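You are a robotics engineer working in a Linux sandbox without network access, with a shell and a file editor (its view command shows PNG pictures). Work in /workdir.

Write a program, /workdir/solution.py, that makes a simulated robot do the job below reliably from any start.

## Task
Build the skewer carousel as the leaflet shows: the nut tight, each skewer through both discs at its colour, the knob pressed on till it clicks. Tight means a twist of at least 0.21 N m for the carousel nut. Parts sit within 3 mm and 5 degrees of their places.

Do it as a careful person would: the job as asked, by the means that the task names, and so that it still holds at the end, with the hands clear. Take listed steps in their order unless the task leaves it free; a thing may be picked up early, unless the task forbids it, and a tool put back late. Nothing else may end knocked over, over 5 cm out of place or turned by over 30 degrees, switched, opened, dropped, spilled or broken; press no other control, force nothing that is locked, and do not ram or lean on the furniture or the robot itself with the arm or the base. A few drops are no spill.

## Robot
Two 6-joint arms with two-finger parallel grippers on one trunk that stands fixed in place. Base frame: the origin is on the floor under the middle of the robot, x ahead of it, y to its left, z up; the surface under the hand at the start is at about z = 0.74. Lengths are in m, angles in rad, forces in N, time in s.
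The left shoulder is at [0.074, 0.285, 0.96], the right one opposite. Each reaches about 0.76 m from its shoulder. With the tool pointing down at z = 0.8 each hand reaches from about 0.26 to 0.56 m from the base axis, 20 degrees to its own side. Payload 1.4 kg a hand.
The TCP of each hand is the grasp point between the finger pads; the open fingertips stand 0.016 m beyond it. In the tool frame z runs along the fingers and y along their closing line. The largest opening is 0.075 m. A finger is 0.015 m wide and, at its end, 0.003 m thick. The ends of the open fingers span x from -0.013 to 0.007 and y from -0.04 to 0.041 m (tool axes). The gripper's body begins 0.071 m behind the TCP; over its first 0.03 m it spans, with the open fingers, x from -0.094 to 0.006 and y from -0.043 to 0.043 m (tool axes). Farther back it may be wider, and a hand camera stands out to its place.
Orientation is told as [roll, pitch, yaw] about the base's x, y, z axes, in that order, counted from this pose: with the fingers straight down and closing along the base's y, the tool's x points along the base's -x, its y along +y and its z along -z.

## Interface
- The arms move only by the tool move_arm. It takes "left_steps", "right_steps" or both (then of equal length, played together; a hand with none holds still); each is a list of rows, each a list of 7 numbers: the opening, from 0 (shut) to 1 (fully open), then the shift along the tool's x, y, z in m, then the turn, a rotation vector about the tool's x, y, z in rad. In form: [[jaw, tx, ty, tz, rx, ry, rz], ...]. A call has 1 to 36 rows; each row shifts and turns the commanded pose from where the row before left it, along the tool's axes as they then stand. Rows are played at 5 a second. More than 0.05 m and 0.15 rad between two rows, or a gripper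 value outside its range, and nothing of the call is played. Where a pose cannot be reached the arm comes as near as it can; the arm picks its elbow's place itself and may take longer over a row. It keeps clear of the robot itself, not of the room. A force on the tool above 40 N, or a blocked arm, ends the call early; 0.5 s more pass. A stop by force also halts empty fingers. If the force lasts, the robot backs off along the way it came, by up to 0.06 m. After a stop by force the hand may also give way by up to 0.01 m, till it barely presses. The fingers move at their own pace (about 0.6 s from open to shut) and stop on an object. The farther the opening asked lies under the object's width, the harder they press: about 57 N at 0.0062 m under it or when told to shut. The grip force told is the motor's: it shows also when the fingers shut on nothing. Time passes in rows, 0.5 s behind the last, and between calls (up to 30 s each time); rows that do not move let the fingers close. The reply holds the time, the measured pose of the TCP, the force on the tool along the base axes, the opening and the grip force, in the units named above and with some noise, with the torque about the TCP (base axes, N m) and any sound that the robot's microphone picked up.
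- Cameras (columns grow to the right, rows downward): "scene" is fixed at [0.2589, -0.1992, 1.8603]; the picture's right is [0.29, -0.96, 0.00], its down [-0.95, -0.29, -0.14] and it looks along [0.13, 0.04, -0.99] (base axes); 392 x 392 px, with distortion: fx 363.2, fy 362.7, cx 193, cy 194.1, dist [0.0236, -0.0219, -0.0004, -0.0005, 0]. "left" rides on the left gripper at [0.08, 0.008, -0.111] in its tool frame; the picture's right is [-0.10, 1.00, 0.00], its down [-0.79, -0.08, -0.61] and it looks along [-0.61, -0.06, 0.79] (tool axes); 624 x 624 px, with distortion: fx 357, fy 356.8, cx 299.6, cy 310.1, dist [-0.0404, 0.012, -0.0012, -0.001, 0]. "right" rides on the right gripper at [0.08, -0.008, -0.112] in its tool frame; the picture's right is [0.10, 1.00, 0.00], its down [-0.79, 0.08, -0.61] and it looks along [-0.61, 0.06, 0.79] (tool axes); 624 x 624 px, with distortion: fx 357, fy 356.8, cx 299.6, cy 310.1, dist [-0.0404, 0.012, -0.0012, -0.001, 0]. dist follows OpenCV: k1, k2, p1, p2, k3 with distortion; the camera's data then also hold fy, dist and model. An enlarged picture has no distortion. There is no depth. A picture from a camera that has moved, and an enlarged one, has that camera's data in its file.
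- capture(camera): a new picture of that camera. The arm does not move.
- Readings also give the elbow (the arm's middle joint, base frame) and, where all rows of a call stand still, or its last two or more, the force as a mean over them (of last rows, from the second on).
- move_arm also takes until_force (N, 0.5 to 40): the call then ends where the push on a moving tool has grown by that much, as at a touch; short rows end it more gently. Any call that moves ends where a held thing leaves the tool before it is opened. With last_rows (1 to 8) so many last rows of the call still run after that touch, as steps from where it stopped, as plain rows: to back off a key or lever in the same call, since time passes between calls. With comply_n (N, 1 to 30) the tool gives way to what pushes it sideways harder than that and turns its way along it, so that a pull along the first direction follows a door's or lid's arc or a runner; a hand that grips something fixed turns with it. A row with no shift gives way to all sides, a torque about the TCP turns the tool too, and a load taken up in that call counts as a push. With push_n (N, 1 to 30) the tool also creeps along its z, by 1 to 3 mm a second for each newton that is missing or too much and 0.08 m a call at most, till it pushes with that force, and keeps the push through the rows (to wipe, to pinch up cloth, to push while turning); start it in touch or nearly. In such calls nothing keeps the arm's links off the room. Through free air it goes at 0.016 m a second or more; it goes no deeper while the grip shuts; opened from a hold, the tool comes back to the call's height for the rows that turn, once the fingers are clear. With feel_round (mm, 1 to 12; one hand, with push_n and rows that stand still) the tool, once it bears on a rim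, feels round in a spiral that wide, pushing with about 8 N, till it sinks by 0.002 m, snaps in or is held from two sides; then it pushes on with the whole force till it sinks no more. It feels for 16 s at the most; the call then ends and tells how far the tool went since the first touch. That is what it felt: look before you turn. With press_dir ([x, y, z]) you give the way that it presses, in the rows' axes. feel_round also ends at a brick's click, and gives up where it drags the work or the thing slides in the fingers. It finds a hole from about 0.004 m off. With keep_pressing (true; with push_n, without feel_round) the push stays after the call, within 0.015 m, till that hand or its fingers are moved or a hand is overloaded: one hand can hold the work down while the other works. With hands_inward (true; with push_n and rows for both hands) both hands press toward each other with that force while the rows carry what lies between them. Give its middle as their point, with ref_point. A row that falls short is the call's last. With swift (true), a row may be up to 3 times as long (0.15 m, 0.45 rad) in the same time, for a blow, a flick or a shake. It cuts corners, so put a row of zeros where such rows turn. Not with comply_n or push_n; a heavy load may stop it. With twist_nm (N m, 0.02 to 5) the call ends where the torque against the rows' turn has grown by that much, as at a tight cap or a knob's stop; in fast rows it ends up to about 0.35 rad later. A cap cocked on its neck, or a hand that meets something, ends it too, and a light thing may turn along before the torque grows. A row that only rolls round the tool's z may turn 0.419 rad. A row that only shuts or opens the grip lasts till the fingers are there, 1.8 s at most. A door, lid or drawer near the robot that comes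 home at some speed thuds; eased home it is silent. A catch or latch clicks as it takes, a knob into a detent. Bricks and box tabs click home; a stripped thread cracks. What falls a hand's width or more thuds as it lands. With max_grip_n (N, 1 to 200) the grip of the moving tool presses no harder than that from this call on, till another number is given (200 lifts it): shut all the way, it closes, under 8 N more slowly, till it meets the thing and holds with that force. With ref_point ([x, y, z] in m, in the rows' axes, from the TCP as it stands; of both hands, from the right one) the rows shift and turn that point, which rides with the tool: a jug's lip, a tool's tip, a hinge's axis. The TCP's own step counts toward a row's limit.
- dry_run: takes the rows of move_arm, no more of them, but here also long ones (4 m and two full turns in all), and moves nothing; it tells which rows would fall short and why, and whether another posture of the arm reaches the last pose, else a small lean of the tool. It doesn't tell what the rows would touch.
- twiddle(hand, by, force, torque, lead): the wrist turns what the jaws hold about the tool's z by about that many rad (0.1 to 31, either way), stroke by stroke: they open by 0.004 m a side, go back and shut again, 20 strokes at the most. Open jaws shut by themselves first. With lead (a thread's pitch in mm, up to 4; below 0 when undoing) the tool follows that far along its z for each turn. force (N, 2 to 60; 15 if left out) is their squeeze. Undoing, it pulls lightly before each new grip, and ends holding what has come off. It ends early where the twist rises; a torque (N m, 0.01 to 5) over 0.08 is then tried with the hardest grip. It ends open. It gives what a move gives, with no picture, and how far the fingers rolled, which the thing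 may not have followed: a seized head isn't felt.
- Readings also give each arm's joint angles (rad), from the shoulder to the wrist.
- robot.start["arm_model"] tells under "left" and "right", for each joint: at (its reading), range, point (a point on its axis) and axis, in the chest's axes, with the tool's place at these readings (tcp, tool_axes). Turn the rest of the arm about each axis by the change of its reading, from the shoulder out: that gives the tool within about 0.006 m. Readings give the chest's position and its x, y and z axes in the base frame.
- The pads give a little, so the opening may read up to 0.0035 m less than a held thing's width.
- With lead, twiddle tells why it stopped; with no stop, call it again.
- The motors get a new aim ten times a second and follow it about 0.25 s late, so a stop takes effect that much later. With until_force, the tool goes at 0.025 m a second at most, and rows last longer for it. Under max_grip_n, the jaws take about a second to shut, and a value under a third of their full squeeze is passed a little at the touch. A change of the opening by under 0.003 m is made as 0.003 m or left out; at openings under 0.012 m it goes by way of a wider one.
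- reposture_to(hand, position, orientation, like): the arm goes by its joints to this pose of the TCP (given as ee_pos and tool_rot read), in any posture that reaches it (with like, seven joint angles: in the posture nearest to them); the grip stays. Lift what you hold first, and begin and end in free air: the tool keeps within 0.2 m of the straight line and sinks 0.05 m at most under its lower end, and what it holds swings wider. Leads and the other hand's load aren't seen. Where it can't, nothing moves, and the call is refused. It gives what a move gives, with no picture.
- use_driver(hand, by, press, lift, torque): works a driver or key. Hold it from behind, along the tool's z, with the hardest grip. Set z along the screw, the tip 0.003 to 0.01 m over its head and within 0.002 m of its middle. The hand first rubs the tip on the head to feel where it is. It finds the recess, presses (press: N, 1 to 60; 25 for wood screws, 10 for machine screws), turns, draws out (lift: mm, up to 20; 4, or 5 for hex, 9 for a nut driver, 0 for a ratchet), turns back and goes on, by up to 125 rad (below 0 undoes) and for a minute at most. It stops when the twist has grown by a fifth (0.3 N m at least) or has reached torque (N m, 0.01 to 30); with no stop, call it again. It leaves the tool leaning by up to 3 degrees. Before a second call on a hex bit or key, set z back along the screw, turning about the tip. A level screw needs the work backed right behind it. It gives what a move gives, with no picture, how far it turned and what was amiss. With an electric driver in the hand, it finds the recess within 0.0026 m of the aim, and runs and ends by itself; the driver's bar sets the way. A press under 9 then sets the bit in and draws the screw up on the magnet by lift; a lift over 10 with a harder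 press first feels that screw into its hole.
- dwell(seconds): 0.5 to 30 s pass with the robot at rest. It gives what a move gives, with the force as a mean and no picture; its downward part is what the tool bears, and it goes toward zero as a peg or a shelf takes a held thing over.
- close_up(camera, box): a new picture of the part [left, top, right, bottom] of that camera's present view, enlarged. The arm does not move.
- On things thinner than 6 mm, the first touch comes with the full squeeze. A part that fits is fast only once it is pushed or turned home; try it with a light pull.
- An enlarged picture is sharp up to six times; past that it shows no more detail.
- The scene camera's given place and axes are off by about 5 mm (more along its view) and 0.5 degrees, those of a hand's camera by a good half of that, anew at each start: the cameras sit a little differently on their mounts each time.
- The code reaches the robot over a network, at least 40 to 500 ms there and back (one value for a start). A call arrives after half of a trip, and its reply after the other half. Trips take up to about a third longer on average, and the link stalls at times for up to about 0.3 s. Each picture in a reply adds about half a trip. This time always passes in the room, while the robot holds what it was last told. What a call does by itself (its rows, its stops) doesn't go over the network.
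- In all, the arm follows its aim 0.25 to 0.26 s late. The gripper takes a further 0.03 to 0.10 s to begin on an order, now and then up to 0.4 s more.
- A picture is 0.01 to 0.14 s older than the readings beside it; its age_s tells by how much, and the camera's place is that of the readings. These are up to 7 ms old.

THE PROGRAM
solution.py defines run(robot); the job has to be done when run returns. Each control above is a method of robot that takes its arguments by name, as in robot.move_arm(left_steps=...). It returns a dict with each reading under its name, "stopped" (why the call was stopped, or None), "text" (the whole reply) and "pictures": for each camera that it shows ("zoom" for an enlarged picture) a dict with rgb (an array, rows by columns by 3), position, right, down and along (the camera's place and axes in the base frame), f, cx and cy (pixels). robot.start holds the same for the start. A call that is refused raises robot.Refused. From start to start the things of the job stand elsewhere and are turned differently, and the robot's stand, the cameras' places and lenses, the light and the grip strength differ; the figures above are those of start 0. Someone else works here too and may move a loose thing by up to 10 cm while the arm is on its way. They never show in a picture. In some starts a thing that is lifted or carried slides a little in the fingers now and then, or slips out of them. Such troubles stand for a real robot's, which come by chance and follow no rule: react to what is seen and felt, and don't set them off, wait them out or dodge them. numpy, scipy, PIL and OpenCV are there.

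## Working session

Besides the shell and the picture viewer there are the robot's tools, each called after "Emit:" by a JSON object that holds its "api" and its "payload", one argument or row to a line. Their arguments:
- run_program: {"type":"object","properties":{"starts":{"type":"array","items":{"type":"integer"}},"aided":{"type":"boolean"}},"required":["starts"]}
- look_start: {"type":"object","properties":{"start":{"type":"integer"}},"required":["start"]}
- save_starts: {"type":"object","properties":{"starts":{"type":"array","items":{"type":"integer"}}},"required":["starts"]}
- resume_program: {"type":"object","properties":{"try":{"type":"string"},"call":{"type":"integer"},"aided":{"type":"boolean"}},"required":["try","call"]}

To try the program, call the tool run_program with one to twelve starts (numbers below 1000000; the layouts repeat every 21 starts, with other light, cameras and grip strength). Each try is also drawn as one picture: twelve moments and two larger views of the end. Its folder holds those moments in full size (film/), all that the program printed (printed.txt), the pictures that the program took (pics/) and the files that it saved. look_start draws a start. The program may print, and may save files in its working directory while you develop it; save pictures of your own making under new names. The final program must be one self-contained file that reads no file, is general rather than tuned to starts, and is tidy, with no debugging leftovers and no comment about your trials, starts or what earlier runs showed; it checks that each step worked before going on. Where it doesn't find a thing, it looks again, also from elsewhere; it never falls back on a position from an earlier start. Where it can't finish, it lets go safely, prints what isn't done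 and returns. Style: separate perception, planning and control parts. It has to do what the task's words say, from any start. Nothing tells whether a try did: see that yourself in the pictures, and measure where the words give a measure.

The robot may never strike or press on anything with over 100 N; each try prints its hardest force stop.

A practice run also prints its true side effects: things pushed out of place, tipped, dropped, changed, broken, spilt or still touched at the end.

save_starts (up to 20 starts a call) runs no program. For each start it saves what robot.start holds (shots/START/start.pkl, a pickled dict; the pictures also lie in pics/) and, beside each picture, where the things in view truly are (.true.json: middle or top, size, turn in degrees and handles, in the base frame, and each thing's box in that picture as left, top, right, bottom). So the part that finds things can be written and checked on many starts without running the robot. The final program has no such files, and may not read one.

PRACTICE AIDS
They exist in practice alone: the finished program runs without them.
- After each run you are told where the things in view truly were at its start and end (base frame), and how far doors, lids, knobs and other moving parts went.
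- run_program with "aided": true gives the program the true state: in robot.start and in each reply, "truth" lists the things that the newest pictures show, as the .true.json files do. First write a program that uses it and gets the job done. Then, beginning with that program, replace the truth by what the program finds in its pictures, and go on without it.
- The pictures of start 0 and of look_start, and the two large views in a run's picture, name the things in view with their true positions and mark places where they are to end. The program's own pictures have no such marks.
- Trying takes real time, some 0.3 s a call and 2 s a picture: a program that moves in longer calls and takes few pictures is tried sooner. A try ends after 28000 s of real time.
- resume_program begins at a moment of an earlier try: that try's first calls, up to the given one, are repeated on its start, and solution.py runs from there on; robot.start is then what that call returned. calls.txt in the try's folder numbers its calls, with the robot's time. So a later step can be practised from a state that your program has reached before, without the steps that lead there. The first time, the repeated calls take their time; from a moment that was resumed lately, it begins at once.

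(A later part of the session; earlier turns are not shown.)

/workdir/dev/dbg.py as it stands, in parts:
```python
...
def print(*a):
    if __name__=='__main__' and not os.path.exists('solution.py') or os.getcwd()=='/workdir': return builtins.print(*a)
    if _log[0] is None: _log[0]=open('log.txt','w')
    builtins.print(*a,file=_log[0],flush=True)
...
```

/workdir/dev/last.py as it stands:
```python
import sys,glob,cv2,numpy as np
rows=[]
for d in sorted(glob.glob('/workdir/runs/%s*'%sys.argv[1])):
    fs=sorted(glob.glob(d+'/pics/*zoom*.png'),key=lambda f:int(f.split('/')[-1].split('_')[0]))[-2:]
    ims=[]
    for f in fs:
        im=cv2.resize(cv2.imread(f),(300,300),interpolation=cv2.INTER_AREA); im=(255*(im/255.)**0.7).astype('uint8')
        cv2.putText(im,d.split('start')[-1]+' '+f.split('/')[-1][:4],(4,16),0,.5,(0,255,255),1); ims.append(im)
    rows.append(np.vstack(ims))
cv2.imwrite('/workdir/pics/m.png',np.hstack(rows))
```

Emit:
{"api": "run_program", "payload": {
  "starts": [2138,2140,2143,2145,2148]
}}

```text
start 2138: the program ran to its end; ended at 1459 s after 953 calls; force stops 0; side effects: none; picture: runs/087_start2138/film.png
truly, at the start (base frame, m): carousel foot middle [0.492, 0.147, 0.835], turned 180.0 degrees; drip pan middle [0.357, -0.097, 0.758], turned 83.0 degrees; short spacer middle [0.47, 0.533, 0.756], turned 42.0 degrees; silver skewer disc middle [0.561, 0.376, 0.758], turned -164.0 degrees; long spacer middle [0.582, 0.533, 0.778], turned -24.0 degrees; black skewer disc middle [0.376, 0.367, 0.758], turned -94.0 degrees; brass collar middle [0.402, 0.502, 0.755], turned -94.0 degrees; red skewer middle [0.358, -0.261, 0.809], turned -88.0 degrees; green skewer middle [0.43, -0.258, 0.809], turned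 -88.0 degrees; red skewer middle [0.394, -0.259, 0.809], turned -88.0 degrees; green skewer middle [0.538, -0.253, 0.809], turned -88.0 degrees; red skewer middle [0.466, -0.256, 0.809], turned -88.0 degrees; green skewer middle [0.574, -0.252, 0.809], turned -88.0 degrees; red skewer middle [0.502, -0.255, 0.809], turned -88.0 degrees; green skewer middle [0.61, -0.25, 0.809], turned -88.0 degrees; carousel nut middle [0.589, -0.047, 0.755], turned 66.0 degrees
truly, at the end (base frame, m): carousel foot middle [0.353, 0.087, 0.835], turned 178.0 degrees; drip pan middle [0.353, 0.087, 0.762], turned 89.0 degrees; short spacer middle [0.353, 0.087, 0.78], turned -2.0 degrees; silver skewer disc middle [0.353, 0.087, 0.798], turned 178.0 degrees; long spacer middle [0.353, 0.087, 0.838], turned -92.0 degrees; black skewer disc middle [0.353, 0.087, 0.878], turned 178.0 degrees; brass collar middle [0.353, 0.087, 0.895], turned 178.0 degrees; red skewer middle [0.409, 0.086, 0.833], turned -28.0 degrees; green skewer middle [0.394, 0.124, 0.833], turned -44.0 degrees; red skewer middle [0.352, 0.031, 0.833], turned -43.0 degrees; green skewer middle [0.316, 0.128, 0.833], turned -47.0 degrees; red skewer middle [0.356, 0.143, 0.833], turned -28.0 degrees; green skewer middle [0.312, 0.048, 0.833], turned -45.0 degrees; red skewer middle [0.298, 0.088, 0.833], turned -45.0 degrees; green skewer middle [0.392, 0.046, 0.833], turned -60.0 degrees; carousel nut middle [0.353, 0.087, 0.909], turned 46.0 degrees
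The nut is tight: 0.33 N m.
The carousel is built.

start 2140: the program ran to its end; ended at 1722 s after 923 calls; force stops 0; side effects: none; picture: runs/087_start2140/film.png
truly, at the start (base frame, m): carousel foot middle [0.517, 0.051, 0.835], turned -91.0 degrees; drip pan middle [0.321, -0.158, 0.758], turned -1.0 degrees; short spacer middle [0.469, 0.432, 0.756], turned -69.0 degrees; silver skewer disc middle [0.526, 0.254, 0.758], turned -88.0 degrees; long spacer middle [0.553, 0.382, 0.778], turned -179.0 degrees; black skewer disc middle [0.36, 0.25, 0.758], turned -88.0 degrees; brass collar middle [0.347, 0.411, 0.755], turned -34.0 degrees; red skewer middle [0.334, -0.327, 0.809], turned -88.0 degrees; green skewer middle [0.405, -0.325, 0.809], turned -88.0 degrees; red skewer middle [0.369, -0.326, 0.809], turned -88.0 degrees; green skewer middle [0.513, -0.321, 0.809], turned -88.0 degrees; red skewer middle [0.441, -0.324, 0.809], turned -88.0 degrees; green skewer middle [0.549, -0.32, 0.809], turned -88.0 degrees; red skewer middle [0.477, -0.322, 0.809], turned -88.0 degrees; green skewer middle [0.585, -0.319, 0.809], turned -88.0 degrees; carousel nut middle [0.51, -0.15, 0.755], turned -112.0 degrees
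truly, at the end (base frame, m): carousel foot middle [0.387, 0.013, 0.835], turned -93.0 degrees; drip pan middle [0.387, 0.013, 0.762], turned -3.0 degrees; short spacer middle [0.387, 0.013, 0.78], turned -93.0 degrees; silver skewer disc middle [0.387, 0.013, 0.798], turned -94.0 degrees; long spacer middle [0.387, 0.013, 0.838], turned 85.0 degrees; black skewer disc middle [0.387, 0.013, 0.878], turned -94.0 degrees; brass collar middle [0.387, 0.013, 0.895], turned -95.0 degrees; red skewer middle [0.443, 0.009, 0.833], turned -63.0 degrees; green skewer middle [0.429, 0.05, 0.833], turned -48.0 degrees; red skewer middle [0.391, 0.069, 0.833], turned -33.0 degrees; green skewer middle [0.424, -0.03, 0.833], turned -47.0 degrees; red skewer middle [0.383, -0.044, 0.833], turned -47.0 degrees; green skewer middle [0.351, 0.054, 0.833], turned -33.0 degrees; red skewer middle [0.331, 0.016, 0.833], turned -47.0 degrees; green skewer middle [0.345, -0.025, 0.833], turned -48.0 degrees; carousel nut middle [0.387, 0.013, 0.909], turned -125.0 degrees
The nut is tight: 0.34 N m.
Trouble at "put the knob on": the knob is not where it was
The carousel is built.

start 2143: the program ran to its end; ended at 1464 s after 908 calls; force stops 0; side effects: none; picture: runs/087_start2143/film.png
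truly, at the start (base frame, m): carousel foot middle [0.459, -0.022, 0.835], turned -177.0 degrees; drip pan middle [0.352, -0.272, 0.758], turned -104.0 degrees; short spacer middle [0.444, 0.395, 0.756], turned 172.0 degrees; silver skewer disc middle [0.532, 0.218, 0.758], turned -89.0 degrees; long spacer middle [0.508, 0.336, 0.778], turned -56.0 degrees; black skewer disc middle [0.366, 0.214, 0.758], turned -89.0 degrees; brass collar middle [0.368, 0.404, 0.753], turned 22.0 degrees; red skewer middle [0.349, -0.397, 0.809], turned -88.0 degrees; green skewer middle [0.421, -0.395, 0.809], turned -88.0 degrees; red skewer middle [0.385, -0.396, 0.809], turned -88.0 degrees; green skewer middle [0.529, -0.392, 0.809], turned -88.0 degrees; red skewer middle [0.457, -0.394, 0.809], turned -88.0 degrees; green skewer middle [0.565, -0.391, 0.809], turned -88.0 degrees; red skewer middle [0.493, -0.393, 0.809], turned -88.0 degrees; green skewer middle [0.601, -0.39, 0.809], turned -88.0 degrees; carousel nut middle [0.595, -0.211, 0.755], turned -72.0 degrees
truly, at the end (base frame, m): carousel foot middle [0.398, 0.005, 0.835], turned -174.0 degrees; drip pan middle [0.398, 0.005, 0.762], turned -84.0 degrees; short spacer middle [0.398, 0.005, 0.78], turned 96.0 degrees; silver skewer disc middle [0.398, 0.005, 0.798], turned -84.0 degrees; long spacer middle [0.398, 0.005, 0.838], turned -85.0 degrees; black skewer disc middle [0.398, 0.005, 0.878], turned -84.0 degrees; brass collar middle [0.398, 0.005, 0.895], turned -85.0 degrees; red skewer middle [0.342, -0.001, 0.833], turned -22.0 degrees; green skewer middle [0.442, -0.031, 0.833], turned -37.0 degrees; red skewer middle [0.392, 0.06, 0.833], turned 8.0 degrees; green skewer middle [0.434, 0.048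, 0.833], turned -37.0 degrees; red skewer middle [0.454, 0.01, 0.833], turned -53.0 degrees; green skewer middle [0.355, 0.04, 0.833], turned -22.0 degrees; red skewer middle [0.404, -0.052, 0.833], turned -37.0 degrees; green skewer middle [0.363, -0.039, 0.833], turned -37.0 degrees; carousel nut middle [0.398, 0.005, 0.909], turned -46.0 degrees
The nut is tight: 0.32 N m.
The carousel is built.

start 2145: the program ran to its end; ended at 1526 s after 924 calls; force stops 0; side effects: none; picture: runs/087_start2145/film.png
truly, at the start (base frame, m): carousel foot middle [0.435, 0.004, 0.835], turned -85.0 degrees; drip pan middle [0.436, -0.227, 0.758], turned 117.0 degrees; short spacer middle [0.474, 0.334, 0.756], turned 177.0 degrees; silver skewer disc middle [0.543, 0.225, 0.758], turned -87.0 degrees; long spacer middle [0.597, 0.381, 0.778], turned 112.0 degrees; black skewer disc middle [0.352, 0.225, 0.758], turned -177.0 degrees; brass collar middle [0.372, 0.398, 0.755], turned -39.0 degrees; red skewer middle [0.344, -0.364, 0.809], turned -93.0 degrees; green skewer middle [0.416, -0.368, 0.809], turned -93.0 degrees; red skewer middle [0.38, -0.366, 0.809], turned -93.0 degrees; green skewer middle [0.524, -0.373, 0.809], turned -93.0 degrees; red skewer middle [0.452, -0.369, 0.809], turned -93.0 degrees; green skewer middle [0.56, -0.375, 0.809], turned -93.0 degrees; red skewer middle [0.488, -0.371, 0.809], turned -93.0 degrees; green skewer middle [0.596, -0.377, 0.809], turned -93.0 degrees; carousel nut middle [0.622, -0.215, 0.755], turned -1.0 degrees
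truly, at the end (base frame, m): carousel foot middle [0.396, 0.012, 0.835], turned -81.0 degrees; drip pan middle [0.396, 0.012, 0.762], turned 99.0 degrees; short spacer middle [0.396, 0.012, 0.78], turned 99.0 degrees; silver skewer disc middle [0.396, 0.012, 0.798], turned -83.0 degrees; long spacer middle [0.396, 0.012, 0.838], turned 97.0 degrees; black skewer disc middle [0.396, 0.012, 0.878], turned -171.0 degrees; brass collar middle [0.396, 0.012, 0.895], turned -81.0 degrees; red skewer middle [0.387, 0.066, 0.833], turned 5.0 degrees; green skewer middle [0.442, -0.022, 0.833], turned -39.0 degrees; red skewer middle [0.405, -0.045, 0.833], turned -54.0 degrees; green skewer middle [0.351, 0.044, 0.833], turned -39.0 degrees; red skewer middle [0.451, 0.02, 0.833], turned -54.0 degrees; green skewer middle [0.363, -0.035, 0.833], turned -39.0 degrees; red skewer middle [0.341, 0.002, 0.833], turned -39.0 degrees; green skewer middle [0.43, 0.057, 0.833], turned -24.0 degrees; carousel nut middle [0.396, 0.012, 0.909], turned 44.0 degrees
The nut is tight: 0.31 N m.
The carousel is built.

start 2148: the program ran to its end; ended at 1514 s after 892 calls; force stops 0; side effects: none; picture: runs/087_start2148/film.png
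truly, at the start (base frame, m): carousel foot middle [0.512, 0.146, 0.835], turned -85.0 degrees; drip pan middle [0.394, -0.108, 0.758], turned -88.0 degrees; short spacer middle [0.427, 0.551, 0.756], turned 27.0 degrees; silver skewer disc middle [0.564, 0.384, 0.758], turned -85.0 degrees; long spacer middle [0.621, 0.53, 0.778], turned -178.0 degrees; black skewer disc middle [0.394, 0.388, 0.758], turned 11.0 degrees; brass collar middle [0.371, 0.531, 0.755], turned -9.0 degrees; red skewer middle [0.337, -0.257, 0.809], turned -88.0 degrees; green skewer middle [0.409, -0.254, 0.809], turned -88.0 degrees; red skewer middle [0.373, -0.256, 0.809], turned -88.0 degrees; green skewer middle [0.517, -0.25, 0.809], turned -88.0 degrees; red skewer middle [0.445, -0.253, 0.809], turned -88.0 degrees; green skewer middle [0.553, -0.248, 0.809], turned -88.0 degrees; red skewer middle [0.481, -0.251, 0.809], turned -88.0 degrees; green skewer middle [0.589, -0.247, 0.809], turned -88.0 degrees; carousel nut middle [0.595, -0.091, 0.755], turned 69.0 degrees
truly, at the end (base frame, m): carousel foot middle [0.369, 0.087, 0.835], turned -85.0 degrees; drip pan middle [0.369, 0.087, 0.762], turned -85.0 degrees; short spacer middle [0.369, 0.087, 0.78], turned -85.0 degrees; silver skewer disc middle [0.369, 0.087, 0.798], turned -175.0 degrees; long spacer middle [0.369, 0.087, 0.838], turned 95.0 degrees; black skewer disc middle [0.369, 0.087, 0.878], turned 3.0 degrees; brass collar middle [0.369, 0.087, 0.895], turned -86.0 degrees; red skewer middle [0.365, 0.143, 0.833], turned -56.0 degrees; green skewer middle [0.411, 0.05, 0.833], turned -54.0 degrees; red skewer middle [0.425, 0.091, 0.833], turned -83.0 degrees; green skewer middle [0.406, 0.128, 0.833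], turned -54.0 degrees; red skewer middle [0.373, 0.031, 0.833], turned -39.0 degrees; green skewer middle [0.328, 0.124, 0.833], turned -40.0 degrees; red skewer middle [0.313, 0.083, 0.833], turned -40.0 degrees; green skewer middle [0.332, 0.044, 0.833], turned -39.0 degrees; carousel nut middle [0.369, 0.087, 0.909], turned 72.0 degrees
The nut is tight: 0.42 N m.
The carousel is built.
```

```bash
cd /workdir; python3 dev/last.py 087; cp pics/m.png pics/m87.png; python3 - <<'EOF'
import cv2,glob,numpy as np
ims=[]
for d in sorted(glob.glob('/workdir/runs/08[67]_start*')):
    f=sorted(glob.glob(d+'/film/*.png'))
    im=cv2.imread(d+'/film.png')[600:1000,120:520]
    fr=[x for x in f if 'end' not in x]
    last=cv2.imread(fr[-1]); last=cv2.resize(last,(300,300),interpolation=cv2.INTER_AREA); last=(255*(last/255.)**0.7).astype('uint8')
    cv2.putText(last,d.split('start')[-1]+' '+fr[-1].split('/')[-1],(4,16),0,.5,(0,255,255),1); ims.append(last)
cv2.imwrite('/workdir/pics/ends.png',np.vstack([np.hstack(ims[:5]),np.hstack(ims[5:])]))
print([x.split('/')[-1] for x in f])
EOF
```

```text
['00_0s.png', '01_41s.png', '02_93s.png', '03_151s.png', '04_236s.png', '05_343s.png', '06_526s.png', '07_724s.png', '08_948s.png', '09_1116s.png', '10_1304s.png', '11_1514s.png']
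```

View /workdir/pics/m87.png

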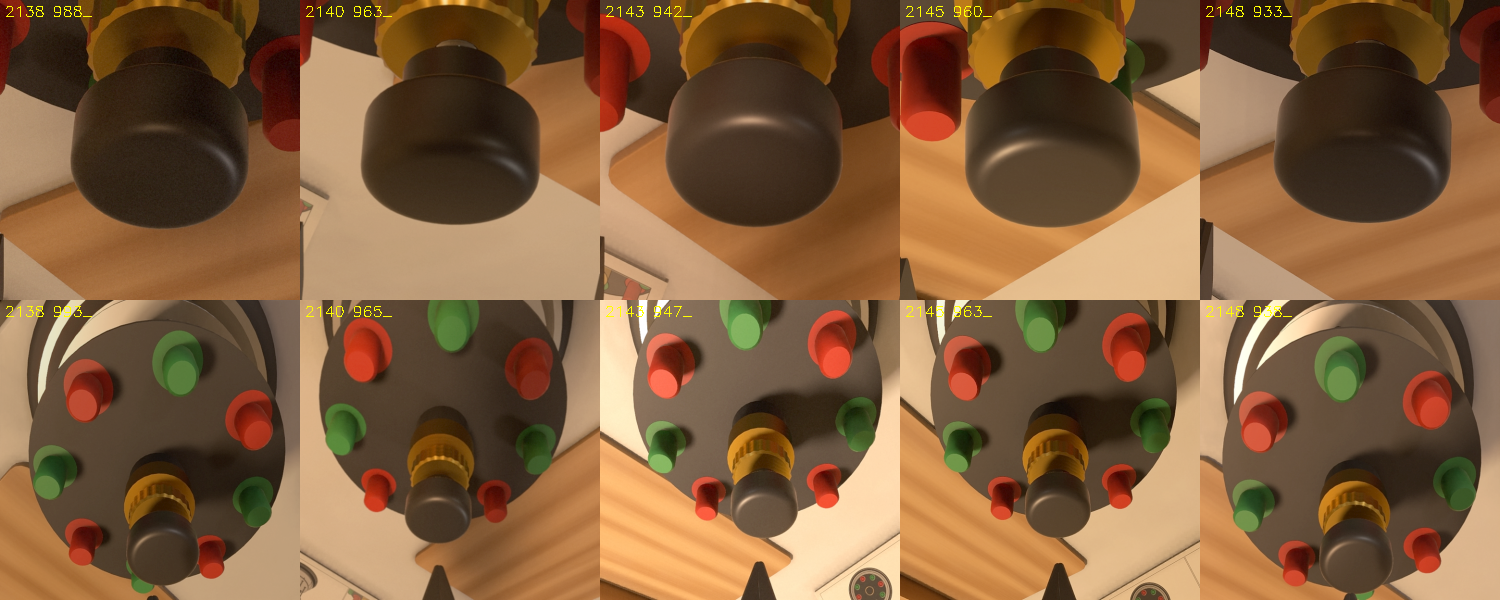

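View /workdir/pics/ends.png

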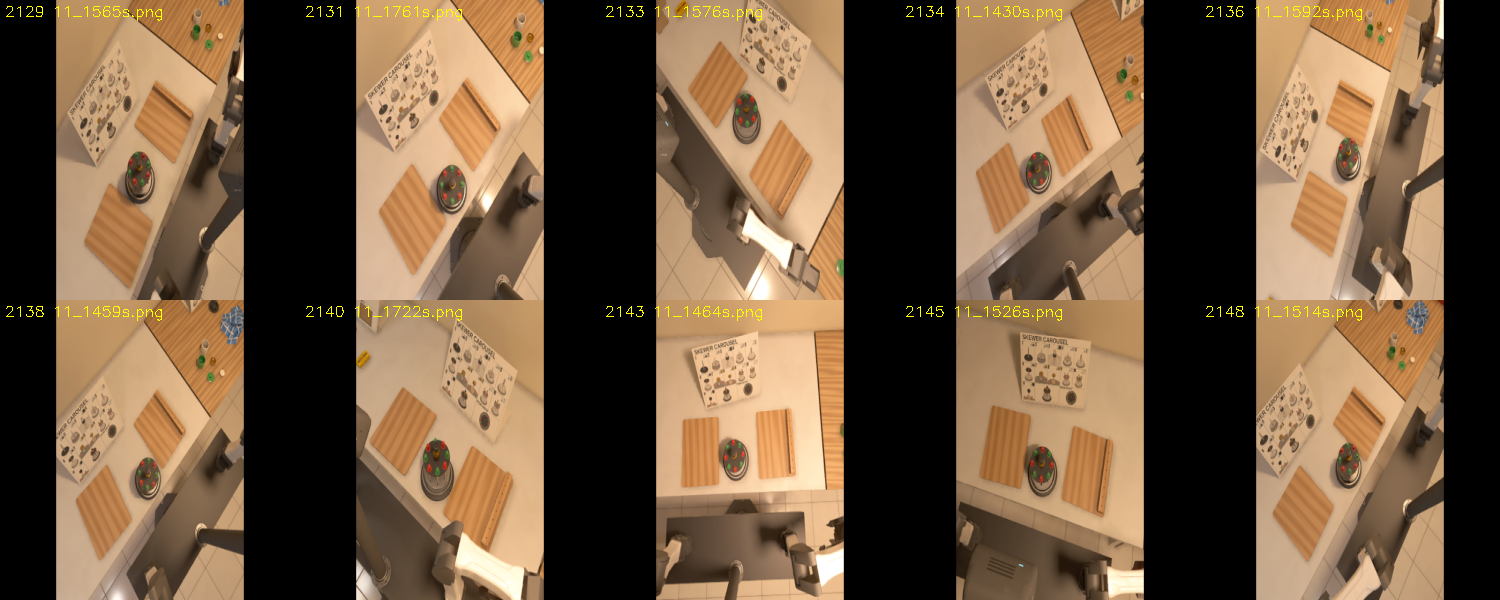

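```bash
cd /workdir; md5sum solution.py final_086.py runs/08[67]_start*/solution.py | awk '{print $1}' | sort | uniq -c; grep -c "DEBUG\|open(\|pickle\|truth" solution.py; cat runs/08[67]_start*/printed.txt | sort | uniq -c
```

```text
     12 002a69f64d2d772f8ada7da5e66c9633
0
     10 The carousel is built.
      1 The nut is tight: 0.31 N m.
      2 The nut is tight: 0.32 N m.
      4 The nut is tight: 0.33 N m.
      2 The nut is tight: 0.34 N m.
      1 The nut is tight: 0.42 N m.
      1 Trouble at "put the brass collar on": stopped in row 4 (left hand): the held thing left the tool; the commanded pose is now the measured one
      1 Trouble at "put the knob on": the knob is not where it was
      1 Trouble at "put the nut on": the nut is not where it was
```

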